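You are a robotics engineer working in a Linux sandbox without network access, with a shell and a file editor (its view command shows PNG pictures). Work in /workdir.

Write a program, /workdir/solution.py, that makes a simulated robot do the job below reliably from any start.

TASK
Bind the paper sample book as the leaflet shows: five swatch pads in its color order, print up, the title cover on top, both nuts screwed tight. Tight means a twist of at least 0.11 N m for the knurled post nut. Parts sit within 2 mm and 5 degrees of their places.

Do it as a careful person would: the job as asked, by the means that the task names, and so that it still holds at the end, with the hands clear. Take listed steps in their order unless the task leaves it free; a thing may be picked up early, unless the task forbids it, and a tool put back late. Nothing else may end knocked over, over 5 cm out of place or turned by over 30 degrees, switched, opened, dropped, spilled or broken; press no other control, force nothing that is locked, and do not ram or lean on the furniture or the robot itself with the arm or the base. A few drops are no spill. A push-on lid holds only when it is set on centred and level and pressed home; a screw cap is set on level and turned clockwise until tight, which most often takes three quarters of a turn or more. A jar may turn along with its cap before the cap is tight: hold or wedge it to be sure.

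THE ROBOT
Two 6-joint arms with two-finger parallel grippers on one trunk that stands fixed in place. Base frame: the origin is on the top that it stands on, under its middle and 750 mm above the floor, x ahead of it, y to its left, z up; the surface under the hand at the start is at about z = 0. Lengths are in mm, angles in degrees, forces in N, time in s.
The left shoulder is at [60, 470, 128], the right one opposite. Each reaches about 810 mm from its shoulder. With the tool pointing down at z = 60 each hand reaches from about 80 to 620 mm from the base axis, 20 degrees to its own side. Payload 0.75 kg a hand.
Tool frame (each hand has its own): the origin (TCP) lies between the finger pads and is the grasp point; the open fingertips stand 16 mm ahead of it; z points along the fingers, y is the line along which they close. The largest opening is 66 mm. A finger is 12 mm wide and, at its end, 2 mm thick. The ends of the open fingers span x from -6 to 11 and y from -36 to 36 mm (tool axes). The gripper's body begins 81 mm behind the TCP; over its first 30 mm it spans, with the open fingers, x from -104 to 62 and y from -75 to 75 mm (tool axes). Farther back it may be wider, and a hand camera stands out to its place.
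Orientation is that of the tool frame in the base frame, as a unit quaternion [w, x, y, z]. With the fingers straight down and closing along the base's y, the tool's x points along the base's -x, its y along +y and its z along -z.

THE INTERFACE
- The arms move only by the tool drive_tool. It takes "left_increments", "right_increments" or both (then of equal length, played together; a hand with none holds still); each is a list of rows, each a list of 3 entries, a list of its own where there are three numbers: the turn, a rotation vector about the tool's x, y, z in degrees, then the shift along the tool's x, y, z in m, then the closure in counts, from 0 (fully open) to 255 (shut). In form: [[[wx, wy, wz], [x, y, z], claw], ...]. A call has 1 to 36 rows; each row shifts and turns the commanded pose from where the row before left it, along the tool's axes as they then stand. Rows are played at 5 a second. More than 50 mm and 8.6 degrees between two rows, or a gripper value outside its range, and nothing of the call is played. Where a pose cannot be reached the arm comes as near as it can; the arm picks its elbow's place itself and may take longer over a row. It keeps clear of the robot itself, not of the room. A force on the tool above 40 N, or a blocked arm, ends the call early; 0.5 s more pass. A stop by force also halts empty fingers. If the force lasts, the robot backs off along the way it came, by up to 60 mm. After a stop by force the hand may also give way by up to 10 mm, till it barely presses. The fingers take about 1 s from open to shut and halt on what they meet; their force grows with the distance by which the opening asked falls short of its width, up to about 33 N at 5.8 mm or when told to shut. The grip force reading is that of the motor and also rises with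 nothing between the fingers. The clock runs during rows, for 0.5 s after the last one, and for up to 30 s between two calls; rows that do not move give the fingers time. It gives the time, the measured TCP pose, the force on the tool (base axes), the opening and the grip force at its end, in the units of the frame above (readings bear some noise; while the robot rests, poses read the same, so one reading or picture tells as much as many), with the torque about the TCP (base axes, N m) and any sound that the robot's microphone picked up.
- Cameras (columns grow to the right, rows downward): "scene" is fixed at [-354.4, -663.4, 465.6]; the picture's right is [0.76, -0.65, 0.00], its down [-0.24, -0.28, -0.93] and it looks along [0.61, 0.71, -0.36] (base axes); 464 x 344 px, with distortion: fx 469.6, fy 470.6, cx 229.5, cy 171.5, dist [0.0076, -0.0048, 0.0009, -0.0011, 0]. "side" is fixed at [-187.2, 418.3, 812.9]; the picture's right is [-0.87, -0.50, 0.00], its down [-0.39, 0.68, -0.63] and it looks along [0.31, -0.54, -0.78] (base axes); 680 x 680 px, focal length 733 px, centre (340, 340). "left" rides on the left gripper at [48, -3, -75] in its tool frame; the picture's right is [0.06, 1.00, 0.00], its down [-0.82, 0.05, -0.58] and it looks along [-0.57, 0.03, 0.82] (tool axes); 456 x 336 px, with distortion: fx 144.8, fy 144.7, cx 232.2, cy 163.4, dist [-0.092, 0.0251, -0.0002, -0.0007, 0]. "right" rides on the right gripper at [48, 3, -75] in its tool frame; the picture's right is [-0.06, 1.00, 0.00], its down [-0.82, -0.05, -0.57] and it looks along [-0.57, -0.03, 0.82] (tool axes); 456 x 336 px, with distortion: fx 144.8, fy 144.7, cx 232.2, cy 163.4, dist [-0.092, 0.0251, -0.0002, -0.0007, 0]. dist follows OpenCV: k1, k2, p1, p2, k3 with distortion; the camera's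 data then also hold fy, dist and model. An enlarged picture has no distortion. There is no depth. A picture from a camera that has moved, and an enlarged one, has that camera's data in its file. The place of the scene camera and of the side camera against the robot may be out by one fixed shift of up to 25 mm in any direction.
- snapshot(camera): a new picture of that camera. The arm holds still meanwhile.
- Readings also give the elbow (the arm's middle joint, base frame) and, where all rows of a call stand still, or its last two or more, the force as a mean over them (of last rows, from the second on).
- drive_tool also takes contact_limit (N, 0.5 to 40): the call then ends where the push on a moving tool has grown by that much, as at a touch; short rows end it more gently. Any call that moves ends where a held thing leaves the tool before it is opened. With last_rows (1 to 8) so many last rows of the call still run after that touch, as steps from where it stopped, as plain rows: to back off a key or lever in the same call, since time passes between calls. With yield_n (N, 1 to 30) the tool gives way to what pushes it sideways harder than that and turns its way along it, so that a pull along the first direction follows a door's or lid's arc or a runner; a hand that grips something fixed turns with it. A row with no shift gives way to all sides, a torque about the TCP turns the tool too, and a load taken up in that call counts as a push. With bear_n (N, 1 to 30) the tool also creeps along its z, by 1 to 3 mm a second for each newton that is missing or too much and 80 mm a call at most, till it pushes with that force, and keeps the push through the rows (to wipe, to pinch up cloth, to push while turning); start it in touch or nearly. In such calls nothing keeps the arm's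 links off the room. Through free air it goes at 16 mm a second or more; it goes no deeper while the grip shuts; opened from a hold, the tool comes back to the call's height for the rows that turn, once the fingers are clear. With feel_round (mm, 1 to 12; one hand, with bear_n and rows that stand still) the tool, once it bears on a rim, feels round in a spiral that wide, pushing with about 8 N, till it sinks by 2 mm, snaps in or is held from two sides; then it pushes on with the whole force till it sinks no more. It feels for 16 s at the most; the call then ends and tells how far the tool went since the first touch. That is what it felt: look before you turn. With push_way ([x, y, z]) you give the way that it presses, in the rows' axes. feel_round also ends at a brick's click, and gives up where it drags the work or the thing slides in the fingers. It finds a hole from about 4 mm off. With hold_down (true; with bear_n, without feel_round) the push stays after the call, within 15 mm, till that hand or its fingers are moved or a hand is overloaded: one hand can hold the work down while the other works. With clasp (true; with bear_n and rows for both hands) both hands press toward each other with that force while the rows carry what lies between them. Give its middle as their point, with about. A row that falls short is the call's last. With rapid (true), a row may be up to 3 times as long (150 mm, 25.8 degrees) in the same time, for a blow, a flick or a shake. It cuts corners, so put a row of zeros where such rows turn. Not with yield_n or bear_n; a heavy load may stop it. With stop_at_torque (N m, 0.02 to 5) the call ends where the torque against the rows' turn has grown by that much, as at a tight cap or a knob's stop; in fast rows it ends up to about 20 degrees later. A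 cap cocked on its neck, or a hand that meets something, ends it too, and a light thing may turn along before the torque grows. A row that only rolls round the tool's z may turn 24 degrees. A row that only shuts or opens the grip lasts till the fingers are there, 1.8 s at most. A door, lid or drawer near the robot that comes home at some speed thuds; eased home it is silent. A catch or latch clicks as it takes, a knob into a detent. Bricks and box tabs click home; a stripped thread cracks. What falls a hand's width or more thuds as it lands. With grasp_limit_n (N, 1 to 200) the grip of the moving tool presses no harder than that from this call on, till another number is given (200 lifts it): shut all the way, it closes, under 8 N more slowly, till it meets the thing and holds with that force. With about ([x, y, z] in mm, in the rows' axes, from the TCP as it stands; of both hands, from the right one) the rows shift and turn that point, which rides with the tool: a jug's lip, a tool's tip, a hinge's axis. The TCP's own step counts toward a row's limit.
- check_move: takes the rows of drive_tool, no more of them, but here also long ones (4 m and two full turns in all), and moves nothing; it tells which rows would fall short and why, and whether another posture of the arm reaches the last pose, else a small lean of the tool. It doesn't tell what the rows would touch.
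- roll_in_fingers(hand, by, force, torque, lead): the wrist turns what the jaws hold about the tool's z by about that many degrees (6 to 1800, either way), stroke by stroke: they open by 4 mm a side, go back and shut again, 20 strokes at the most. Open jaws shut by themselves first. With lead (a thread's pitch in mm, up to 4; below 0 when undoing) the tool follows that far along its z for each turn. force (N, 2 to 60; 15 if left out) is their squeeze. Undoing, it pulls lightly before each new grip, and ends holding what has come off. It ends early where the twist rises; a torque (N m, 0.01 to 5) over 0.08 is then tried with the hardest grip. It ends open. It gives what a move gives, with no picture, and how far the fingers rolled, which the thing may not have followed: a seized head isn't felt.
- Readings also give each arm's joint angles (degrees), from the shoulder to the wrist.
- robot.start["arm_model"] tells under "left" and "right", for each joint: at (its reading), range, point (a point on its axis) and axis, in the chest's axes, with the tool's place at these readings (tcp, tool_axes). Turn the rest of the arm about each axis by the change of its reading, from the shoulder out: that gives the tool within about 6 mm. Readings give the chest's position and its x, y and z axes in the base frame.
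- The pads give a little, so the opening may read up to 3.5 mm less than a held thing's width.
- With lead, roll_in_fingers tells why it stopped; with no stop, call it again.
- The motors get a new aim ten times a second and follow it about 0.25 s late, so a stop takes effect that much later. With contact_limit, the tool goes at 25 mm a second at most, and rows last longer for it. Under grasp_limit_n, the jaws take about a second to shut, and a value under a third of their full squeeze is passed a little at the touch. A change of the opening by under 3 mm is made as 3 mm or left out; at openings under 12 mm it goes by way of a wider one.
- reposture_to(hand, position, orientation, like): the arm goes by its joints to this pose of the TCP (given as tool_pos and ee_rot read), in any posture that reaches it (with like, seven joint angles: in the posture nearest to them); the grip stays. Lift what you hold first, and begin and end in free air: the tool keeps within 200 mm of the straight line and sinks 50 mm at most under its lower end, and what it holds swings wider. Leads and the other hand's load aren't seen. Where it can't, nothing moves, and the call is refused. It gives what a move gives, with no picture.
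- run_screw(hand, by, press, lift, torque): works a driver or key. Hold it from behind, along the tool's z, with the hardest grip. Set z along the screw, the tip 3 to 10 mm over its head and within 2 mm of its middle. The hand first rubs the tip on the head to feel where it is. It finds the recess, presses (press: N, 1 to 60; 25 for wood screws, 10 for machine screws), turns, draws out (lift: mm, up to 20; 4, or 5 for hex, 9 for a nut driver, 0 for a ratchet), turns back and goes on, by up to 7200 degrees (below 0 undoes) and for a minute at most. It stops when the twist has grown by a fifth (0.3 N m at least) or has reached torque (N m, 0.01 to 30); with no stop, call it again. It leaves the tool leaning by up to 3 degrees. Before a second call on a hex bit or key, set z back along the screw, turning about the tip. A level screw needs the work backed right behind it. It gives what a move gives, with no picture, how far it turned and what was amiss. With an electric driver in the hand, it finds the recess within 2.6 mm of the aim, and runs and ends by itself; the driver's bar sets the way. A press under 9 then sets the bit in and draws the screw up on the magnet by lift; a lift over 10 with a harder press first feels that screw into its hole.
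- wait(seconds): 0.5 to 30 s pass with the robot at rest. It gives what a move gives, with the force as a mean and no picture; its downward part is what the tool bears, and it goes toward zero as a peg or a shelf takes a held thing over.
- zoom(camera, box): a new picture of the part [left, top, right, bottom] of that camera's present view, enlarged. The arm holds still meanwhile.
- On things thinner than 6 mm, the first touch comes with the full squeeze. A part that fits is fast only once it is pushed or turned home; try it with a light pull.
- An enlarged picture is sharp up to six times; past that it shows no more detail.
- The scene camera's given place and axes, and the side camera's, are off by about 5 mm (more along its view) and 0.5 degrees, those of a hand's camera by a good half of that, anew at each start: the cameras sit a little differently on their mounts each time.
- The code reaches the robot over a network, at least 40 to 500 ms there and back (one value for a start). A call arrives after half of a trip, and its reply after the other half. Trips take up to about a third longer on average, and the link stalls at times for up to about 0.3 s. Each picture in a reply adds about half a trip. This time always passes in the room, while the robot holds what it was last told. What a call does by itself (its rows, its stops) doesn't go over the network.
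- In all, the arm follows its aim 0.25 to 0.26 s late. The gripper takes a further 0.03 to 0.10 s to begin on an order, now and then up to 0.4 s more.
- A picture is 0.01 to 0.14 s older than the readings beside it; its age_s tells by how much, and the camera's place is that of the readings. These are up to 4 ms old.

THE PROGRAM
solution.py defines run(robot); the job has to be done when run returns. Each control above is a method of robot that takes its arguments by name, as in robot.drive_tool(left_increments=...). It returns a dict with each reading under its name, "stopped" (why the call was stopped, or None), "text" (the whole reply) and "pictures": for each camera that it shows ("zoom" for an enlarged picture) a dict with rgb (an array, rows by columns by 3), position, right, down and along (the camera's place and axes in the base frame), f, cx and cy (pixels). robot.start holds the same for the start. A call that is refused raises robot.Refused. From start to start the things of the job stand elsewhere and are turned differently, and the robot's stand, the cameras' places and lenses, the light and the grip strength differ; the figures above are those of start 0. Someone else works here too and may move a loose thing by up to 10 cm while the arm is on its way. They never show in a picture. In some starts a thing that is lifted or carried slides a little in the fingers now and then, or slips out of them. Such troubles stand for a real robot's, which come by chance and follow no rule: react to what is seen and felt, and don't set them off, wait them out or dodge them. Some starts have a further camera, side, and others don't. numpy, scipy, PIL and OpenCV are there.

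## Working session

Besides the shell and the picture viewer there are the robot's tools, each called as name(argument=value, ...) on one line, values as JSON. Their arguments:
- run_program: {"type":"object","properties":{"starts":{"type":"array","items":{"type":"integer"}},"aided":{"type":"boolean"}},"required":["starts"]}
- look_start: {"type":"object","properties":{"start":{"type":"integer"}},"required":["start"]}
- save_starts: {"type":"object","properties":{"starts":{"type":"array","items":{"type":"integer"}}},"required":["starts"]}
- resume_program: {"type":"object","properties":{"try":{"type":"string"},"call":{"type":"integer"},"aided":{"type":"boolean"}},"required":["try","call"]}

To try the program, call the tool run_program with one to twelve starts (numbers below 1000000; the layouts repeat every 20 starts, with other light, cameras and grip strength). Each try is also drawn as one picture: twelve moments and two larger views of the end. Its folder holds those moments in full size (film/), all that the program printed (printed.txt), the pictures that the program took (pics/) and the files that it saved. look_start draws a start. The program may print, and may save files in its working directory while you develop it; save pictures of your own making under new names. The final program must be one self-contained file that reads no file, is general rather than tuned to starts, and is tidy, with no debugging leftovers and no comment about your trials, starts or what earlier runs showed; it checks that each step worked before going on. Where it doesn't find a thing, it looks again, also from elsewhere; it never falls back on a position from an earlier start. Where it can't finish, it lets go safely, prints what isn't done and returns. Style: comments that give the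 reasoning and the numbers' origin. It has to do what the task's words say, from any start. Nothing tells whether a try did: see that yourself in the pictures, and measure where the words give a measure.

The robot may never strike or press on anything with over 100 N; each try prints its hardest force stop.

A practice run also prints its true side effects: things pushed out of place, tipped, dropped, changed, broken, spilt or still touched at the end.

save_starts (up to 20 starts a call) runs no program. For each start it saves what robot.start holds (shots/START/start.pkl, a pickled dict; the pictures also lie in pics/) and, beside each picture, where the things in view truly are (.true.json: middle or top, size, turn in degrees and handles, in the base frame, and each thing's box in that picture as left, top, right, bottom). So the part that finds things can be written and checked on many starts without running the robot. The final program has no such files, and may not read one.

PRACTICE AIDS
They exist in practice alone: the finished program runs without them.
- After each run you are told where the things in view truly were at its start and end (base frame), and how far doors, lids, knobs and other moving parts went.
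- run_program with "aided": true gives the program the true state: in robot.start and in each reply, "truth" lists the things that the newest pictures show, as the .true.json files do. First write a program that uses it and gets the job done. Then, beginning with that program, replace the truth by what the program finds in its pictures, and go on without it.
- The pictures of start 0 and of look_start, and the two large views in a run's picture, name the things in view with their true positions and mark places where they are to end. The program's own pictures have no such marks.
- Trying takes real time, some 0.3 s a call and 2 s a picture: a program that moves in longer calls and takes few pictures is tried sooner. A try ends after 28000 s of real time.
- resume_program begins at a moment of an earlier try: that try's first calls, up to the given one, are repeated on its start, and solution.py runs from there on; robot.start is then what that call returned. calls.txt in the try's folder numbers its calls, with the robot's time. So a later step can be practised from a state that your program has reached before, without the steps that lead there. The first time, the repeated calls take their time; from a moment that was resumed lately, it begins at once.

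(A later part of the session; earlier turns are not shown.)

```bash
cd /workdir; cat src/d_hand.py src/e_book.py
```

```text
# ---------------------------------------------------------------- a hand with its camera

class Hand(Arm):
    """Things are measured in the tool frame and at close range, where the arm's own errors drop out."""

    NEAR = (70, 0, 396, 240)        # the part of the picture that shows a whole pad, in the fingers or under them
    CLEAR = 115.0                   # the TCP's height: posts 65, fingertips 16, sag and a pivoted load 34
    PARKED = (270, 270, 230, 90)    # x, y to its own side, z, yaw: out of the other arm's way, looking inward
    PAD_FORCE = 25                  # holds a pad against the 5 N pushes that bring it down the posts
    HARDEST = 200
    ASKEW = 9                       # a part that leans more is not flat, and not far down the posts either

    def __init__(self, robot, hand):
        super().__init__(robot, hand)
        picture = robot.start["pictures"][hand]
        axes = Rotation.from_matrix(np.transpose([picture["right"], picture["down"], picture["along"]]))
        self.mount = inverse(self.as_read) @ pose(picture["position"], axes.as_matrix())
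        self.mount_known = self.bend_known = False
        self.lens = picture
        self.taken_at = None        # the joint angles at which its load was picked up

    def look(self, box=NEAR, tag=None):
        """An enlarged picture, with the fingers masked out."""
        if not self.rested:
            self.read(self.robot.wait(seconds=0.5))
            self.rested = True
        self.note(tag, self.q.copy(), self.bend.copy(), self.mount.copy(), self.width)  #DEV
        picture = self.robot.zoom(camera=self.hand, box=list(box))["pictures"]["zoom"]
        if not self.mount_known:
            # The camera sits some 3 mm off its given place; its own fingers show by how much.
            fit = Fit(View(picture, self.mount), fingers(self.width), np.eye(4), [4, 4, 4, 0.01, 0.01, 0.01])
            if fit.count > 130:     # of some 200 points on their edges
                self.mount, self.mount_known = inverse(fit.T) @ self.mount, True
        view = View(picture, self.at @ self.mount)
        margin = 1.5 if self.mount_known else 6
        for finger in fingers(self.width - 2 * margin):
            view.hide(apply(self.at, finger.corners + [margin, 0, margin]))
        return view

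    def look_closely(self, point, tag=None):
        """The sharpest enlargement (six times) round a point."""
        lens, seen = self.lens, apply(inverse(self.at @ self.mount), point)
        slope = seen[:2] / seen[2]
        slope *= 1 + np.polyval([0.025, -0.092, 0], slope @ slope)      # the lens's k2 and k1
        size = np.array(lens["rgb"].shape[1::-1])
        corner = np.clip(lens["f"] * slope + [lens["cx"], lens["cy"]] - size / 12, 0, size * 5 / 6)
        return self.look(np.round(np.r_[corner, corner + size / 6]).astype(int).tolist(), tag)

    def levelled(self, T):
        """Takes a measured thing to lie level, which shows the wrist's bend; gives the thing's pose anew."""
        thing = inverse(self.at) @ T
        if lean(T) < (3.5 if self.bend_known else 12):      # from one posture to another it changes by 2 degrees
            self.level(thing)
            self.bend_known = True
        return self.at @ thing

    def station(self, x, y, z, yaw, tilt=0):
        """A pose that is given for the left hand, and mirrored for the right one."""
        return pointing_down((x, y * self.side, z), yaw * self.side, tilt)

    def distance_to(self, place):
        return np.linalg.norm((place - self.shoulder)[:2])

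    def gets_to(self, T):
        return self.reaches(T, raised(T, self.CLEAR - T[2, 3]))

    def within_reach(self, T):
        """A pose for looking, drawn toward the shoulder if need be: a far thing's first sighting is rough."""
        inward = unit((self.shoulder - T[:3, 3]) * [1, 1, 0])
        return next(filter(self.gets_to, (pose(inward * way) @ T for way in range(0, 61, 10))), T)

    def travel(self, goal):
        """Goes to a pose; further sideways only at a height where the fingers and their load clear the posts."""
        here = self.at
        way = difference(goal, here)
        if np.linalg.norm(way[:2]) > 12 or np.linalg.norm(way[3:]) > 10:
            self.rise()
            if goal[2, 3] < self.CLEAR - 12:
                self.move(self.within_reach(raised(goal, self.CLEAR - goal[2, 3])))
        self.move(goal, step=35 if self.at[2, 3] > 150 or np.linalg.norm(way[:2]) > 12 else 15)

    def rise(self, height=CLEAR):
        here = self.at
        if here[2, 3] < height - 12:
            self.move(self.within_reach(raised(here, height - here[2, 3])), step=15)

    def park(self):
        goal = self.station(*self.PARKED)
        if np.abs(difference(goal, self.at)).max() > 15:
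            self.travel(goal)

    def shut_on(self, name, width, force):
        """Shuts the fingers on a thing of that width; the pads give, so the opening reads up to 3.5 mm less."""
        self.grip(0, force)
        self.taken_at = self.q.copy()
        P('  grip', self.width, self.reply[self.hand + '_grip_force'])  #DEV
        if not max(width - 5, 1) < self.width < width + 4:
            raise Trouble("the fingers missed the " + name)

    def release(self):
        self.taken_at = None
        if self.claw == 255:
            self.grip(min(self.width + 20, self.OPENING))

    def let_go(self):
        """Puts a load back where it came from, and rises with open fingers."""
        if self.taken_at is not None and np.abs(self.q - self.taken_at).max() > 0.5:
            self.grip(0)        # if the load has slipped out, the fingers now shut
            try:
                if self.width > 1:
                    self.set_down(self.forward(self.taken_at))
            except Trouble as trouble:
                print("While putting a thing back:", trouble)
        self.release()
        if abs(self.at[2, 1]) > 0.3:        # one finger lies under the thing
            self.move(self.within_reach(backed(self.at, 40)), step=15)
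        self.rise()
        if self.claw:
            self.grip(self.OPENING)

    def set_down(self, goal):
        self.travel(raised(goal, 14))
        self.touch_down(goal)
        self.release()

    def holding(self, part, guess):
        """The pose of a part in the fingers (tool frame); it may have slid or pivoted since the guess."""
        if self.width > part.size[1] - 5:
            view = self.look(tag='held')
            for slid in ((0, 0), (8, 0), (-8, 0), (0, 12), (0, -12), (0, 25), (0, -25)):
                start = self.at @ pose((slid[0], 0, 0)) @ guess @ pose(turn=(0, slid[1], 0))
                fit = Fit(view, part.body, start, [5, 2, 4, 2, 6, 2])
                fit = Fit(view, part.body + part.holes, fit.T, [3] * 6, Fit.NARROW)
                if fit.share > 0.7 and share_on_edges(view, part.holes, fit.T) > 0.4:
                    P('    held', fit.share, difference(inverse(self.at) @ fit.T, guess), self.width)  #DEV
                    return inverse(self.at) @ fit.T
        raise Trouble("the %s is not in the fingers" % part.name)

    def holding_nut(self, guess):
        """The same for an upright nut."""
        if self.width > 2 * NUT_RADIUS - 5:
            nut = track_nut(self.look_closely(apply(self.at, guess[:3, 3]), 'heldnut'), self.at @ guess)
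            if nut is not None:
                P('    heldnut', (inverse(self.at) @ nut)[:3, 3], lean(nut), self.width)  #DEV
                return inverse(self.at) @ nut
        raise Trouble("the nut is not in the fingers")

    def first_reached(self, poses):
        return next(filter(self.gets_to, poses), poses[0])

    def locate(self, part, T, grasps, steepest=40):
        """Finds a part near pose T, from 52 mm before one of these grasps (poses in the frame of its face).

        Returns the pose of the face in view, and whether that is the printed one."""
        for _ in range(6):
            righting = max(lean(T) - steepest, 0) * unit(np.cross(T[:3, 2], (0, 0, 1)) + 1e-9)
            facing = pose(T[:3, 3], righting) @ pose(turn=T[:3, :3])
            self.travel(self.within_reach(backed(self.first_reached(facing @ grasps), 52)))
            view = self.look(tag='part')
            found, plain = find_part(view, part, facing)
            if found is None:
                break
            if plain:
                found = Fit(view, part.body + part.holes, found, [3] * 6, (4, 2.5, 2.5)).T
            printed = shows_print(view, part, found)
            found = self.levelled(found)
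            change, T = difference(found, T), found
            P('  part', change, plain, printed, lean(T))  #DEV
            if plain and np.linalg.norm(change[:3]) < 16 and np.linalg.norm(change[3:]) < 12:
                return T, printed
        raise Trouble("the %s is not where it was seen" % part.name)

    def pick(self, part, T, grasp):
        """Finds a part that lies flat near pose T, and grips it. Returns its pose in the fingers."""
        # In the last joint's gap of 18 degrees the fingers have to turn the part a little.
        grasps = [pose(turn=(0, 0, turn)) @ grasp for turn in (0, 10, -10)]
        for _ in range(3):
            T, printed = self.locate(part, T, grasps)
            if not printed or lean(T) > self.ASKEW:
                break
            angle = self.hover(self.first_reached(T @ grasps), 14, HOLES * [1, 0, 0], 1.5)
            fit = Fit(self.look(tag='still'), part.body, T, [4, 4, 4, 2, 2, 3])     # someone may have moved it
            P('  still', fit.share, difference(fit.T, T))  #DEV
            if fit.share > 0.65 and np.linalg.norm(difference(fit.T, T)[:2]) < 5:
                self.sink(angle, T[2, 3] - fit.T[2, 3])
                self.shut_on(part.name, part.size[1], self.PAD_FORCE)
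                return inverse(grasp)
        raise Trouble("the %s does not lie as it did" % part.name)

    def seize(self, part, T, grasps, width):
        """Grips a part in any pose, coming along the tool's axis. Returns its pose in the fingers."""
        goal = self.first_reached(T @ grasps)
        self.travel(backed(goal, 36))
        fit = best_fit(self.look(tag='seize'), part.body, T, [9, 9, 9, 4, 4, 4])      # the arm's errors change with its posture
        P('  seize', fit.share, difference(fit.T, T))  #DEV
        if fit.share < 0.6:
            raise Trouble("the %s does not lie as it did" % part.name)
        goal = fit.T @ inverse(T) @ goal
        self.grip(min(width + 14, self.OPENING))
        for way in (18, 9, 0):
            self.move(backed(goal, way), step=10)
            P('    in', apply(inverse(goal), self.at[:3, 3]), self.force)  #DEV
        held = inverse(self.at) @ fit.T
        self.shut_on(part.name, width, self.PAD_FORCE)
        return held

    def drag(self, T, way):
        """Draws a part that lies at pose T so far aside, with both fingertips pressed on its middle line."""
        tool = self.first_reached([pointing_down(T[:3, 3], heading(T) + turn) @ pose((-4.7, 0, -FINGERTIP)) for turn in (90, -90)])
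        self.travel(raised(tool, 14))
        self.touch_down(tool)
        pressed = raised(self.at, -7)
        self.move(pressed)
        self.move(pose(way) @ pressed, step=6)
        P('  dragged', difference(self.at, pressed), self.force)  #DEV
        self.rise()


# ---------------------------------------------------------------- the book

class Book:
    """The back cover and what lies on it. Its frame is the back cover's, like that of a part."""

    def __init__(self):
        self.parts, self.sighting, self.is_lost = [], None, False
        self.measured = {}      # for each hand: the pose as that hand finds it, and the hand's bend there
        self.measured_by = None

    @property
    def height(self):
        return sum(part.thickness for part in self.parts)

    def find(self, view, bare=NEST):
        """The book's pose in a picture, or None; bare: the outlines to go by while nothing lies on it."""
        if not self.parts:
            return find_back_cover(view, bare)
        top = self.parts[-1]
        for fit in find_slabs(view, top.colour, top.body, level(BACK_TOP + self.height)):
            T = fit.T @ level(-self.height)
            return max((T, T @ HALF_TURN), key=lambda T: T[:3, 0] @ self.sighting[:3, 0])
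        return None

    def expect(self, view, bare=NEST):
        """The same in a picture that ought to show it."""
        T = self.find(view, bare)
        if T is None:
            self.is_lost = True
            raise Trouble("the book is not where it was seen")
        return T

    def start_from(self, sighting):
        self.sighting, self.measured, self.measured_by, self.is_lost = flat(sighting, BACK_TOP), {}, None, False

    def as_seen_by(self, hand):
        return self.measured[hand][0] if hand in self.measured else self.sighting

    def pose_for(self, hand):
        """The same, for work at the book: the hand takes up the bend that it has there."""
        if hand in self.measured:
            hand.bend = self.measured[hand][1].copy()
        return self.as_seen_by(hand)

    def grasp(self, hand):
        """The tool's pose in a part's frame: across its middle, the camera toward the arm's own side.

        The fingertips reach 8 mm down: to the underside of a pad, and 3 mm short of the board for the
        thin cover. The fingers' middle is 2.5 mm off the TCP."""
        toward_arm = self.sighting[:3, 0] @ (hand.shoulder - self.sighting[:3, 3]) > 0
        return pose((0, 0, FINGERTIP - 8), (0, 0, 0 if toward_arm else 180)) @ pose((-2.5, 0, 0), (180, 0, 0))

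    def grasps(self, hand, along=0):
        """The same either way round, and so far along the part."""
        return [pose((along, 0, 0), (0, 0, turn)) @ self.grasp(hand) for turn in (0, 180)]

    def is_under(self, T):
        return np.all(np.abs(apply(inverse(self.sighting), T[:3, 3])[:2]) < np.add(COVER[:2], 15))

    def room(self, hand, tool):
        """How far the open fingers stay from the stack and its posts at that tool pose, their last 10 mm aside."""
        edges = [np.linspace(finger.corners[0], corner, 15)[3:] for finger in fingers(hand.OPENING) for corner in finger.corners[2:]]
        points = apply(inverse(self.as_seen_by(hand)) @ tool, np.vstack(edges))
        boxes = [((0, 0, 0), (COVER[0] / 2, COVER[1] / 2, self.height))] + [(hole, (6, 6, POST_HEIGHT)) for hole in HOLES]
        return min((np.abs(points - middle) - half).max(axis=1).min() for middle, half in boxes)

    def has_on_posts(self, hand, part, T):
        """Whether a part at that pose is threaded; the play in its holes lets it hang by 12 degrees."""
        mouths = apply(inverse(self.as_seen_by(hand)) @ T, HOLES - [0, 0, part.thickness])
        return lean(T) < 13.5 and np.abs(mouths - HOLES)[:, :2].max() < 6 and mouths[:, 2].max() < POST_HEIGHT - 3

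    def has_slid_with(self, hand, T):
        """Whether the posts stand out of a part that lies off its place: then the whole book has moved."""
        depth = self.as_seen_by(hand)[2, 3] + POST_HEIGHT + 2 - T[2, 3]
        return (self.is_under(T) and lean(T) < hand.ASKEW and depth > 4
                and all(search_tip(hand, T @ pose(hole + [0, 0, depth]))[1] > 0.45 for hole in HOLES))

    def look_at(self, hand, extra=0):
        """Brings the empty hand to where it will hold the next part over the posts, and looks down."""
        for extra in (extra,) if hand in self.measured else (35, extra):
            hand.travel(hand.within_reach(self.pose_for(hand) @ pose((0, 0, POST_HEIGHT + 17 + extra)) @ self.grasp(hand)))
            view = hand.look(tag='stack')
            if hand not in self.measured:
                T = hand.levelled(self.expect(view))
                self.measured[hand] = T, hand.bend.copy()
                self.sighting = flat(T, BACK_TOP)       # only from so near do the posts tell which way round it lies
        return view

    def post_ends(self, hand, view):
        """The book's frame raised to the posts' tips, as its top shows it."""
        # A single pad is hard to tell from the back cover's rim round it, but it leaves the nest in view.
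        outlines, height = (self.parts[-1].body, self.height) if len(self.parts) > 1 else (NEST, 0)
        fit = best_fit(view, outlines, self.pose_for(hand) @ level(height), [5, 5, 3, 2, 2, 3])
        P('  top', fit.share)  #DEV
        if fit.share < 0.5:
            raise Trouble("the top of the book does not look as it should")
        return hand.levelled(fit.T) @ pose((0, 0, POST_HEIGHT - height))

    def measure(self, hand, view):
        """Finds the book's pose anew: height and lean from its top, place and heading from the posts' tips."""
        ends = self.post_ends(hand, view)
        tips = np.array([hole + find_tip(hand, ends @ pose(hole)) for hole in HOLES])
        # The tips are 96 mm apart; that tells how far along their lines of sight they lie.
        camera = apply(inverse(ends), view.camera[:3, 3])
        tips = camera + (tips - camera) * 96 / np.linalg.norm(tips[0] - tips[1])
        x, y, _ = tips[0] - tips[1]
        change = pose(tips.mean(axis=0), (0, 0, np.degrees(np.arctan2(y, x)))) @ pose(-HOLES.mean(axis=0))
        P('  book', difference(change, np.eye(4)), hand.bend[3:5])  #DEV
        if np.abs(difference(change, np.eye(4))).max() < 3:     # else a gleam was taken for a tip
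            ends = ends @ change
        self.measured[hand], self.measured_by = (ends @ pose((0, 0, -POST_HEIGHT)), hand.bend.copy()), hand

    def tip_through_hole(self, hand, part, held, T):
        """How far the near post truly is from where pose T has it; the load bends the wrist by 0.7 mm or so."""
        hole = max(HOLES, key=lambda hole: apply(held, hole)[0])
        view = hand.look_closely(apply(hand.at @ held, hole), 'through')
        for depth in (0, part.thickness):       # only what shows through both ends of the hole counts
            view.hide_all_but(apply(hand.at @ held, circle(HOLE_RADIUS - 0.35, hole - [0, 0, depth])))
        tip = T @ pose(hole + [0, 0, POST_HEIGHT])
        shift, score = search(view, POST_END, tip, 16)
        off = tip[:3, :3] @ view.on_plane(view.project(tip[:3, 3]) + shift, tip)
        P('  through', score, off)  #DEV
        return off if score > 0.1 else np.zeros(3)

    def thread(self, hand, part, held):
        """Sets a held part on both posts. Returns its pose in the fingers."""
        hand.rise()
        T, mouths = self.pose_for(hand), HOLES - [0, 0, part.thickness]
        on_tips = pose((0, 0, POST_HEIGHT + part.thickness))
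        hand.travel(raised(T @ on_tips @ inverse(held), 25))
        for _ in range(3):
            held = hand.holding(part, held)
            # The chamfer takes a hole that is up to 1.4 mm off.
            hand.hover(T @ on_tips @ inverse(held), 4, apply(held, mouths), 1.0)
            held = hand.holding(part, held)
            T = pose(self.tip_through_hole(hand, part, held, T)) @ T
            angle = hand.hover(T @ on_tips @ inverse(held), 4, apply(held, mouths), 0.45)
            hand.sink(angle, 6)
            held = hand.holding(part, held)
            depths = POST_HEIGHT - apply(inverse(T) @ hand.at @ held, mouths)[:, 2]
            P('  sunk', depths, difference(inverse(T) @ hand.at @ held, on_tips))  #DEV
            if depths.min() > 2.0:
                self.measured[hand] = T, hand.bend.copy()
                return held
            hand.move(raised(hand.at, 20))
        raise Trouble("the holes of the %s missed the posts" % part.name)

    def lower(self, hand, part, held):
        """Brings a threaded part down and lets go.

        The holes' rims can catch where the thread ends, and a hard push then wedges the part; so it goes
        in steps of 7 mm, which push with about 5 N, and is shaken on the way."""
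        hand.taken_at = None        # from here on the posts keep it
        place, stalls, against = self.pose_for(hand) @ level(self.height + part.thickness), 0, np.zeros(3)
        while stalls < 5:
            goal = place @ inverse(held)
            gap = (hand.at - goal)[2, 3]
            if gap < 0.5 or (gap < 2 and stalls):
                break
            hand.shake_toward(pose(against) @ raised(goal, gap - 7), 1 + 0.4 * min(stalls, 3) * against.any())
            P('    step', gap, difference(hand.at, goal), hand.force)  #DEV
            if (hand.at - goal)[2, 3] < gap - 2:
                against = np.zeros(3)
                continue
            # A blocked arm also pushes outward, which keeps the rim on its ledge; the next step leans against that.
            stalls, against = stalls + 1, np.clip(against - (hand.at - goal)[:3, 3], -4, 4) * [1, 1, 0]
            held = hand.holding(part, held)
            if abs(held[1, 2]) > 0.17:          # it has begun to roll out of the fingers
                break
        hand.release()

    def seat(self, hand, part):
        """Checks that a part lies flat on the one below; one that hangs on the posts is taken and lowered again."""
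        place = level(self.height + part.thickness)
        for _ in range(5):
            view = self.look_at(hand)
            T = self.pose_for(hand)
            fits = [Fit(view, part.body, T @ raised(place, gap), [2, 2, 10, 4, 4, 1])
                    for gap in np.arange(0, POST_HEIGHT - self.height, 10)]
            fit = max(fits, key=lambda fit: fit.share)
            off = apply(inverse(T @ place) @ fit.T, HOLES) - HOLES
            P('  seat', fit.share, off.ravel(), difference(fit.T, T @ place)[3:])  #DEV
            # The first pad's edge blurs with the back cover's.
            if fit.share > 0.75 and np.abs(off).max() < 5 and off[:, 2].max() < (2 if self.parts else 4.5):
                self.parts.append(part)
                self.measured_by = None
                return self.measure(hand, view)
            T, _ = hand.locate(part, flat(fit.T, T[2, 3] + POST_HEIGHT), self.grasps(hand))
            if not self.has_on_posts(hand, part, T):
                if not self.has_slid_with(hand, T):
                    raise Trouble("the %s is not on the posts" % part.name)
                self.slide(hand, part, T, self.height + part.thickness)
                continue
            hand.sink(hand.hover(T @ raised(self.grasp(hand), 2), 14, HOLES * [1, 0, 0], 1.5))
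            held = inverse(hand.at) @ T
            hand.shut_on(part.name, part.size[1], hand.PAD_FORCE)
            hand.taken_at = None
            self.lower(hand, part, hand.holding(part, held))
        raise Trouble("the %s hangs on the posts" % part.name)

    def keep_in_nest(self, hand):
        """A mishap can push the book onto its nest's rim, where it would spin under the nuts; it is slid back."""
        top = self.parts[-1] if self.parts else Part("back cover", "navy", COVER)
        for _ in range(4):
            nest, T = self.pose_for(hand), self.expect(self.look_at(hand, 35), top.body)
            off = apply(T, HOLES) - apply(nest, HOLES)
            P('  nest', off.ravel(), lean(T))  #DEV
            if np.abs(off[:, :2]).max() < 7:      # the board itself creeps by up to 5 mm
                return
            self.slide(hand, top, T @ level(self.height), self.height)
        raise Trouble("the book does not go back into its nest")

    def slide(self, hand, top, T, height):
        """Grips the book low down by its top part, which is at pose T and at that height in it, and takes it to the nest."""
        goal, self.measured_by = self.as_seen_by(hand) @ level(height), None
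        held = hand.seize(top, T, [raised(grasp, min(16 - height, 0) if height else 5) for grasp in self.grasps(hand)], 52)
        hand.taken_at = None
        hand.move(raised(goal @ inverse(held), 4), step=8)
        for above in (0, -4):
            hand.shake_toward(raised(goal @ inverse(held), above))
        hand.let_go()


def search_tip(hand, tip):
    """How far a post's tip lies from that pose, in its level plane; and how plain it is (0.6 to 0.8 as a rule)."""
    view = hand.look_closely(tip[:3, 3], 'post')
    shift, score = search(view, POST_END, tip, 50)
    P('    tip', score, shift)  #DEV
    return view.on_plane(view.project(tip[:3, 3]) + shift, tip), score


def find_tip(hand, tip):
    off, score = search_tip(hand, tip)
    return off * (score > 0.35)
```

```bash
cd /workdir; cat src/f_nut.py src/g_job.py
```

```text
# ---------------------------------------------------------------- the nuts

NUT_IN_TOOL = np.array([2.2, 0, 12.5])      # on the axis of the last joint; the fingertips stay 3.5 mm clear


def nut_grasp(place, yaw, tilt=0):
    return pointing_down(place, yaw, tilt) @ pose(-NUT_IN_TOOL)


def bore_heading(nut):
    return np.degrees(np.arctan2(-nut[1, 2], -nut[0, 2]))


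def is_lying(nut):
    return abs(nut[2, 2]) < 0.7


def examine_nut(hand, place, yaw, spotter):
    """Finds the nut near a place from above, and which end its bore is at. Returns its pose, or None."""
    end_on, other_sides = False, [40, -80]
    for _ in range(8):
        # A lying nut is looked at along its axis, from 20 mm further back, so that one end shows.
        hand.travel(hand.within_reach(pointing_down(place + (0, 0, 80), yaw) @ pose((20 * end_on, 0, 0))))
        spots, nut = spotter(hand.look(tag='nutwide')), None
        if spots:
            last, place = place, min(spots, key=lambda spot: np.linalg.norm(spot - place))
            P('  spot', place, len(spots))  #DEV
            if np.linalg.norm((place - last)[:2]) > 20:
                continue
            view = hand.look_closely(place, 'nut')
            nut = fit_nut(view, place)
        if nut is None:
            if not other_sides:
                break
            yaw, end_on = yaw + other_sides.pop(0), False
            continue
        if apply(inverse(nut), view.camera[:3, 3])[2] > 0:
            nut = nut @ OTHER_END
        if end_on or not is_lying(nut):
            return nut if shows_bore(view, nut) else nut @ OTHER_END
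        place, end_on = nut[:3, 3], True
        yaw = bore_heading(nut) + 180 * (not hand.clears(nut_grasp(place, bore_heading(nut))))
    return None


def take_nut(hand, nut, yaw, tilt):
    """Grips a nut by its knurl, with a last look from close by. Returns its pose in the fingers."""
    hand.grip(38)
    hand.travel(raised(nut_grasp(nut[:3, 3], yaw, tilt), 30))
    hand.hover(nut_grasp(nut[:3, 3], yaw, tilt), 18, [NUT_IN_TOOL], 2.0)
    seen = fit_nut(hand.look_closely(nut[:3, 3], 'nutnear'), nut[:3, 3])
    P('  near', None if seen is None else (seen - nut)[:3, 3])  #DEV
    if seen is None or np.linalg.norm((seen - nut)[:3, 3]) > 15:
        raise Trouble("the nut has moved")
    hand.sink(hand.hover(nut_grasp(seen[:3, 3], yaw, tilt), 18, [NUT_IN_TOOL], 1.0))
    held = inverse(hand.at) @ pose(seen[:3, 3], nut[:3, :3])
    held[1, 3] = 0
    hand.shut_on("nut", 2 * NUT_RADIUS, hand.HARDEST)
    hand.rise()
    return held


class Post:
    """A post as one hand finds it in the posture for screwing (another posture shifts it by millimetres).

    A nut rests 3.3 mm deep on the post, and is home at 7.7 mm, after six turns."""

    STROKE = 180
    PRESS = 4                       # N: the arm's scatter would else lift the book out of its nest, which is 3 mm deep
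    RUNNING = 0.09                  # N m: over a free nut's 0.02, under the 0.12 to 0.25 at which the fingers slip
    TIGHT, AIM = 0.11, 0.135        # the task's twist, and the same with a margin

    def __init__(self, book, hand, hole):
        self.hand, self.length = hand, POST_HEIGHT - book.height
        if hand not in book.measured:
            book.look_at(hand)
        book.pose_for(hand)
        hand.travel(self.station(book, hand, hole))
        self.view = hand.look(tag='top')
        ends = book.post_ends(hand, self.view)
        self.tip, self.bend = ends @ pose(hole), hand.bend.copy()
        self.upright = pose(turn=(ends @ book.grasp(hand))[:3, :3])
        self.nut = track_nut(hand.look_closely(self.tip[:3, 3], 'bare'), raised(self.tip, 1.5))
        if self.nut is None:
            self.tip = self.tip @ pose(find_tip(hand, self.tip))

    @staticmethod
    def station(book, hand, hole):
        """The tool's pose for looking at a post."""
        return book.as_seen_by(hand) @ pose(hole + [0, 0, POST_HEIGHT + 43], book.grasp(hand)[:3, :3])

    def depth(self, nut):
        return -apply(inverse(self.tip) @ nut, BORE)[2]

    def set_nut(self, held):
        """Sets a held nut on the post, and starts its thread before letting go."""
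        hand = self.hand
        hand.bend = self.bend.copy()

        def on_tip():
            return pose(self.tip[:3, 3]) @ self.upright @ pose(-apply(held, BORE))

        hand.travel(raised(on_tip(), 30))
        for _ in range(4):
            held = hand.holding_nut(held)
            hand.hover(on_tip(), 26, apply(held, [BORE]), 1.0)      # from here the tip shows beside the nut
            self.tip = self.tip @ pose(find_tip(hand, self.tip))
            hand.sink(hand.hover(on_tip(), 4, apply(held, [BORE]), 0.5), 5)
            hand.shake_toward(raised(on_tip(), -7))
            held = hand.holding_nut(held)
            P('  on post', self.depth(hand.at @ held), apply(inverse(self.tip) @ hand.at @ held, BORE), hand.force)  #DEV
            mouth = apply(inverse(self.tip) @ hand.at @ held, BORE)
            if mouth[2] < -1.8 and np.linalg.norm(mouth[:2]) < 2.5:
                hand.taken_at, self.nut = None, hand.at @ held
                hand.roll(120, self.PRESS)
                return
            hand.ease_off()
            hand.roll(-60)      # in case the thread has caught all the same
            hand.move(raised(hand.at, 30))
        raise Trouble("the nut's bore missed the post")

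    def open(self):
        self.hand.ease_off()
        self.hand.grip(34)

    def regrip(self, ahead=0):
        """Opens, turns back, and brings the last joint's axis onto the post's for the next grip."""
        hand = self.hand
        self.open()
        back = self.upright @ pose(turn=(0, 0, ahead - 45))
        goal = pose((*self.nut[:2, 3], self.tip[2, 3] - self.length + FINGERTIP + 3)) @ back
        if hand.at[2, 3] > goal[2, 3] + 15:
            hand.travel(raised(goal, 18))
        else:
            hand.roll((hand.joints_for(goal) - hand.q)[5] * np.sign(hand.axes[5] @ hand.tool[:3, 2]))
        nut = track_nut(hand.look_closely(self.nut[:3, 3], 'open'), self.nut)
        if nut is None:
            raise Trouble("the nut is not on the post")
        self.nut = pose(nut[:3, 3])
        goal[:2, 3] += (nut[:3, 3] - apply(goal, NUT_IN_TOOL))[:2]
        P('  nut at', nut[:3, 3], 'depth', self.depth(nut), 'in tool', (inverse(hand.at) @ nut)[:3, 3])  #DEV
        off = apply(hand.at, NUT_IN_TOOL) - apply(goal, NUT_IN_TOOL)
        if not (hand.run_in and np.linalg.norm(off[:2]) < 1.5 and abs(off[2]) < 2.5):
            hand.move(raised(hand.at, max(26 - off[2], 0)))     # run-ups swing wider than the fingers' room
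            hand.sink(hand.hover(goal, 16, [NUT_IN_TOOL], 0.7))
            hand.ease_off()
            P('  centred', off, apply(hand.at, NUT_IN_TOOL) - apply(goal, NUT_IN_TOOL))  #DEV

    def torques(self, count, press=None):
        """Turns on in steps of 3 degrees, which add 0.02 N m each once the nut is down; reads the torque after each."""
        for _ in range(count):
            if self.hand.roll(3, press):
                break
            yield self.hand.reply[self.hand.hand + "_moment"][2]

    def tighten(self, friction):
        """Steps on with one grip. Gives the twist that was surely reached: the mean of the last few readings,
        less three times the scatter of that mean (0.025 N m for a single reading)."""
        readings, sure = [], 0.0
        for torque in self.torques(15, self.PRESS / 2):
            readings.insert(0, torque - friction)
            count = np.arange(len(readings)) + 1
            sure = max(sure, np.max(np.cumsum(readings) / count - 0.075 / np.sqrt(count)))
            if sure > self.AIM:
                break
        P('  twists', np.array(readings[::-1]), sure, friction, self.hand.width)  #DEV
        return sure

    def screw(self):
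        """Runs the nut down in half turns, and tightens it till the wrist reads enough torque."""
        hand, down, twist, grips = self.hand, False, 0.0, 0
        self.regrip()
        friction = np.mean(list(self.torques(8)))       # the joint's own, as the fingers are open
        for _ in range(36):
            # How well the fingers hold on the knurl changes with a period of 45 degrees, so each grip is placed anew.
            self.regrip(17 * grips % 45 if down else 0)
            hand.grip(0, hand.HARDEST)
            if not down:
                q = hand.q[5]  #DEV
                down = hand.roll(self.STROKE, self.PRESS, stop_at_torque=self.RUNNING) and self.depth(self.nut) > self.length - 2
                P('  roll', hand.q[5] - q, 'M', hand.reply[hand.hand + '_moment'][2], hand.width, hand.reply[hand.hand + '_grip_force'], (hand.reply['stopped'] or '')[:70])  #DEV
                continue
            reached = self.tighten(friction)
            down, twist = reached > self.RUNNING / 2, max(twist, reached)
            grips += down
            if twist > self.AIM or (twist > self.TIGHT and grips > 5):
                self.open()
                hand.look_closely(self.nut[:3, 3], 'end')  #DEV
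                print("A nut is screwed down with at least %.2f N m." % twist)
                return hand.let_go()
        raise Trouble("the nut does not get tight")


# ---------------------------------------------------------------- the job

class Job:
    ATTEMPTS = 8
    # Where a hand looks from (as for Hand.station): over its own half, the middle, back at the robot, ahead.
    LOOKOUTS = [Hand.PARKED, (220, 110, 200, 90), (190, 170, 200, 0), (280, 170, 230, 180)]
    NUT_LOOKOUTS = [(170, 60, 200, 180), (170, 160, 200, 180), (170, 130, 200, 90), (330, 160, 200, 90)] + LOOKOUTS
    HAND_OVER = (220, 0, 210)       # high enough for a gripper's body to swing over the posts
    READING = [(274, 100, 330, 168, -58), (280, 160, 340, 175, -54), (270, 120, 280, 158, -65)]

    def __init__(self, robot):
        self.robot, self.book = robot, Book()
        self.hands = [Hand(robot, "right"), Hand(robot, "left")]
        self.hand = self.hands[0]       # the one at work; the other is parked
        self.leaflet = None
        self.survey = []                # the first picture of each hand
        self.cleared = []               # poses on the battens where parts have lain, the latest first
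        self.nuts = []                  # where loose nuts were seen
        self.no_nut = []                # places where something else looked like a nut
        self.to_do = ["reading the leaflet", "the five pads", "the title cover", "one nut", "the other nut"]

    def do(self):
        for hand in self.hands:
            hand.park()
        self.survey = [hand.look(tag='survey') for hand in self.hands]
        order, self.leaflet = self.insist(lambda again: self.search("the leaflet", read_leaflet, self.READING))
        print("The leaflet's order, from the bottom up:", ", ".join(order))
        parts = [Part(colour + " pad", colour, PAD) for colour in order] + [Part("title cover", "navy", COVER)]
        self.to_do[:3] = ["the " + part.name for part in parts]
        self.book.start_from(self.insist(lambda again: self.sighting("the back cover", self.book.find, again)))
        for part in parts:
            P(part.name, self.hand.reply['clock'])  #DEV
            self.insist(lambda again: part in self.book.parts or self.add(part, again))
            self.to_do.pop(0)
        self.nuts = self.insist(lambda again: self.find_nuts())
        # The post that needs the longer reach comes first, while its hand has the choice of the nuts.
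        for hole in sorted(HOLES, key=lambda hole: -min(self.stretch(hand, hole) for hand in self.hands)):
            P('post', hole, self.hand.reply['clock'])  #DEV
            self.insist(lambda again: self.fasten(hole, again))
            self.to_do.pop(0)
        self.insist(lambda again: self.book.keep_in_nest(self.hand))

    def insist(self, step):
        for attempt in range(self.ATTEMPTS):
            try:
                if self.book.is_lost:
                    self.book.start_from(self.sighting("the book", self.book.find, True))
                return step(attempt > 0)
            except (Trouble, self.robot.Refused) as trouble:
                print("A step has to be done again:", trouble)
                P('TROUBLE', trouble)  #DEV
                self.hand.let_go()
        raise Trouble("no success in %d attempts" % self.ATTEMPTS)

    def use(self, hand):
        if hand is not self.hand:
            self.hand.park()
        self.hand = hand
        return hand

    def nearer(self, T):
        return min(self.hands, key=lambda hand: hand.distance_to(T[:3, 3]))

    def further(self, T):
        return max(self.hands, key=lambda hand: hand.distance_to(T[:3, 3]))

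    def search(self, what, finder, lookouts=LOOKOUTS):
        """Looks from one place after another till the finder has found something."""
        for lookout in lookouts:
            for hand in sorted(self.hands, key=lambda hand: hand is not self.hand):
                if hand.reaches(hand.station(*lookout)):
                    self.use(hand).travel(hand.station(*lookout))
                    found = finder(hand.look(tag='search'))
                    if found is not None:
                        return found
        raise Trouble(what + " is nowhere to be seen")

    def before_leaflet(self, place):
        """What seems to lie behind the leaflet's foot, 47 mm down the sheet, is printed on it."""
        return unit(self.leaflet[:2, 2]) @ (place - apply(self.leaflet, (0, -47, 0)))[:2] > 15

    def sighting(self, what, finder, anew):
        """A thing's rough pose, from the first pictures if they show it."""

        def real(view):
            T = finder(view)
            return T if T is not None and self.before_leaflet(T[:3, 3]) else None

        found = [T for T in map(real, [] if anew else self.survey) if T is not None]
        return found[0] if found else self.search(what, real)

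    def add(self, part, again):
        """Puts the next part on the book; after a mishap it may lie anywhere, and any way up."""
        book = self.book
        height = BATTEN_TOP + part.thickness
        T = self.sighting("the " + part.name, lambda view: find_part(view, part, level(height))[0], again)
        T = flat(T, BACK_TOP + POST_HEIGHT if again else height)
        P('  sighted', T[:3, 3], heading(T))  #DEV
        if part.home is not None:
            part.home = self.home_for(part, T, self.nearer)
        hand = self.use(self.nearer(T if part.home is None else part.home))
        T, printed = hand.locate(part, T, book.grasps(hand))
        if part.home is None:
            part.home = flat(T, T[2, 3])
            self.cleared.insert(0, raised(part.home, -part.thickness))
        if not (printed and book.has_on_posts(hand, part, T)):
            if not printed or lean(T) > hand.ASKEW or book.is_under(T):
                self.lay_back(hand, part, T, printed)
                hand, T = self.hand, part.home
            if again and hand in book.measured:
                book.keep_in_nest(hand)
            if again or book.measured_by is not hand:
                book.measure(hand, book.look_at(hand))
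            book.lower(hand, part, book.thread(hand, part, hand.pick(part, T, book.grasp(hand))))
        book.seat(hand, part)

    def home_for(self, part, T, fetcher):
        """Where a fallen part is to be laid: on its own battens, unless the hand that would then have to fetch it
        falls short (beyond 565 mm it cannot rise clear). fetcher tells that hand for each place."""
        rest = min(self.cleared, key=lambda rest: max(fetcher(rest).distance_to(T[:3, 3]), 565))
        return raised(rest, part.thickness)

    def lay_back(self, hand, part, T, printed):
        """Brings a fallen part back onto its battens, print up. T is the pose of the face in view."""
        width, rest = part.size[1], np.eye(4)
        if lean(T) > 38:
            # No finger gets under its lower edge. It is taken by the upper one, and left to sink flat from 50 degrees.
            T = T if printed else T @ part.back
            up = np.sign(T[2, 1])
            edge = pose((0, up * (width / 2 - 6), -part.thickness / 2), (90 * up, 0, 0))
            held = hand.seize(part, T, [edge @ pose(turn=(0, 0, turn)) @ pose(turn=(0, tilt, 0)) @ pose((-4, 0, -10))
                                        for tilt in (0, -25, 25) for turn in (0, 180)], part.thickness)
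            rest = pose((0, -16 * up, -part.thickness), (50 * up, 0, 0)) @ pose((0, up * width / 2, part.thickness))
        elif printed:
            held = self.take_fallen(hand, part, T)
        else:
            hand, held = self.turn_over(part, T)
        hand.rise(hand.CLEAR + width)
        hand.set_down(hand.first_reached([home @ rest @ inverse(held) for home in (part.home, part.home @ HALF_TURN)]))
        hand.let_go()

    def take_fallen(self, hand, part, T):
        """Grips a part clear of the book, and off its middle, which leaves room for a second hand."""
        book = self.book
        rooms = {along: min(book.room(hand, T @ book.grasps(hand, along)[0]), 5) for along in (16, -16, 30, -30, 45, -45)}
        along = max(rooms, key=rooms.get)
        P('  rooms', rooms)  #DEV
        if rooms[along] < -2:       # the next pads begin 77 mm beyond the book's ends
            hand.drag(T, book.sighting[:3, :3] @ (np.sign(apply(inverse(book.sighting), T[:3, 3])) * [50, 20, 0]))
            raise Trouble("the %s lay too close to the book for the fingers" % part.name)
        return hand.seize(part, T, book.grasps(hand, along), part.size[1])

    def turn_over(self, part, T):
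        """One hand takes a part by its back, and holds it out with the print toward the other.

        Returns that other hand, and the part's pose in its fingers."""
        part.home = self.home_for(part, T, self.further)
        giver, taker = self.use(self.further(part.home)), self.nearer(part.home)
        T, _ = giver.locate(part, raised(T, 30), self.book.grasps(giver))
        held = self.take_fallen(giver, part, T) @ part.back
        shown = pose(self.HAND_OVER, (-90 * taker.side, 0, 0))
        grasps = self.book.grasps(taker, -16 * np.sign(inverse(held)[0, 3]))
        giver.rise(self.HAND_OVER[2])
        giver.move(shown @ inverse(held))
        try:
            T, _ = taker.locate(part, shown, grasps, steepest=120)
            held = taker.seize(part, T, grasps, part.size[1])
        except Trouble:
            taker.let_go()
            taker.park()
            raise
        taker.taken_at = taker.joints_for(taker.first_reached([part.home @ inverse(held), part.home @ HALF_TURN @ inverse(held)]))
        giver.release()
        giver.let_go()
        return self.use(taker), held

    def stretch(self, hand, hole):
        """How far a hand has to reach to fit a post with a nut.

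        Beyond 550 mm it is too unsteady for screwing; a nut can be fetched from 60 mm further."""
        to_nut = min(map(hand.distance_to, self.nuts), default=0)
        return max(hand.distance_to(apply(self.book.sighting, hole)), min(to_nut - 60, 540))

    @property
    def across(self):
        """The yaw for taking a nut: the fingers close along the board's edge, the camera is toward the robot."""
        return heading(self.book.sighting) + 90 * np.sign(self.book.sighting[:3, 1] @ -self.book.sighting[:3, 3])

    def loose_nuts(self, view):
        """The places of the nuts in a picture that aren't on a post, or None."""
        top, found = raised(self.book.as_seen_by(self.hand), self.book.height + 8), []
        for place in spot_nuts(view):
            on_top = view.on_plane(view.project(place), top)
            doubt = 0.13 * np.linalg.norm(apply(top, on_top) - view.camera[:3, 3])      # a bend of 7 degrees
            if amid_navy(view, place):
                place = apply(top, on_top)
                if np.any(np.abs(on_top) > np.array(COVER) / 2):
                    continue
            if (np.linalg.norm(HOLES - on_top, axis=1).min() > doubt and self.before_leaflet(place)
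                    and all(np.linalg.norm(place - other) > 25 for other in self.no_nut)
                    and min(hand.distance_to(place) for hand in self.hands) < 620):
                found.append(place)
        return found or None

    def find_nuts(self):
        try:
            return self.search("a nut", self.loose_nuts, self.NUT_LOOKOUTS)
        except Trouble:
            self.no_nut = []        # those places get another look
            raise

    def fasten(self, hole, again):
        """Fetches a nut for a post, unless it has one, and screws it tight."""
        hand = self.use(min(self.hands, key=lambda hand: self.stretch(hand, hole)))
        if again and hand in self.book.measured:
            self.book.keep_in_nest(hand)
        post = Post(self.book, hand, hole)
        if post.nut is None:
            self.nuts = sorted(self.nuts or self.loose_nuts(post.view) or self.find_nuts(), key=hand.distance_to)
            post.set_nut(self.fetch_nut(hand, self.nuts.pop(0)))
        post.screw()

    def fetch_nut(self, taker, place):
        """Ends with a nut in the taker's fingers, gripped from straight above, its bore down.

        Any other nut is carried to a bare spot first; there it is tipped by 75 degrees at a time (the gripper's
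        body allows +30 to -45), and falls the rest of a quarter turn by itself."""
        yaw = self.across
        for _ in range(8):
            hand = self.use(next((hand for hand in [taker] + self.hands if hand.gets_to(nut_grasp(place, yaw))), taker))
            nut = examine_nut(hand, place, yaw, self.loose_nuts)
            if nut is None:
                self.no_nut.append(place)
                raise Trouble("no nut is where one was seen")
            place, upright = nut[:3, 3], lean(nut) < 45
            outward = heading(self.book.sighting @ self.book.grasp(hand))
            bore = bore_heading(nut) if is_lying(nut) else outward
            P('  nut', place, nut[:3, 2], hand.hand)  #DEV
            if not upright and self.can_tip(hand, place, bore) and self.is_cleared(place):
                take_nut(hand, nut, bore, 30)
                yaw, goal = bore, nut_grasp(np.r_[place[:2], place[2] + 2 * (not is_lying(nut))], bore, -45)
            else:
                # Close to the robot's stand only a leaning or turned gripper has room.
                yaws = (bore, bore + 180) if is_lying(nut) else self.across + np.array([0, -30, 30])
                grips = [(yaw, tilt) for tilt in (0, 15) for yaw in yaws]
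                grip = next((grip for grip in grips if hand.clears(nut_grasp(place, *grip))), None)
                if grip is None:
                    raise Trouble("the nut lies out of reach")
                if upright and hand is taker and grip[1] == 0:
                    return take_nut(hand, nut, *grip)
                turn, yaw = (outward - bore, outward) if is_lying(nut) else (0, self.across)
                place = self.bare_spot(hand, grip[0] + turn, taker if upright else None, outward)
                goal = nut_grasp(place, grip[0] + turn, grip[1])
                take_nut(hand, nut, *grip)
            hand.set_down(goal)
            hand.let_go()
        raise Trouble("the nut does not come to stand on its bore")

    @staticmethod
    def can_tip(hand, place, yaw):
        return all(hand.gets_to(nut_grasp(place, yaw, tilt)) for tilt in (30, -45))

    def is_cleared(self, place):
        return any(np.linalg.norm(place[:2] - rest[:2, 3]) < 30 for rest in self.cleared)

    def bare_spot(self, hand, yaw, taker, outward):
        """Where a hand can set a nut down, for the taker to pick it up or else for tipping it."""
        in_front = [apply(self.book.sighting, (x, -68, BOARD_TOP + 8 - BACK_TOP)) for x in (0, 45, -45)]
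        between_battens = [np.r_[rest[:2, 3], BOARD_TOP + 8] for rest in self.cleared]
        for spot in sorted(between_battens, key=hand.distance_to) + (in_front if taker else []):
            useful = taker.gets_to(nut_grasp(spot, self.across)) if taker else self.can_tip(hand, spot, outward)
            if useful and hand.gets_to(nut_grasp(spot, yaw)):
                return spot
        raise Trouble("there is no bare spot for the nut")


def run(robot):
    job = Job(robot)
    try:
        job.do()
    except (Trouble, robot.Refused) as trouble:
        print("Giving up:", trouble)
        P('GIVING UP', trouble)  #DEV
    for hand in sorted(job.hands, key=lambda hand: hand is not job.hand):
        try:
            hand.let_go()
            hand.park()
        except (Trouble, robot.Refused) as trouble:
            print("The %s hand could not be parked: %s" % (hand.hand, trouble))
    print("Not done: " + ", ".join(job.to_do) if job.to_do else "The book is bound.")
```

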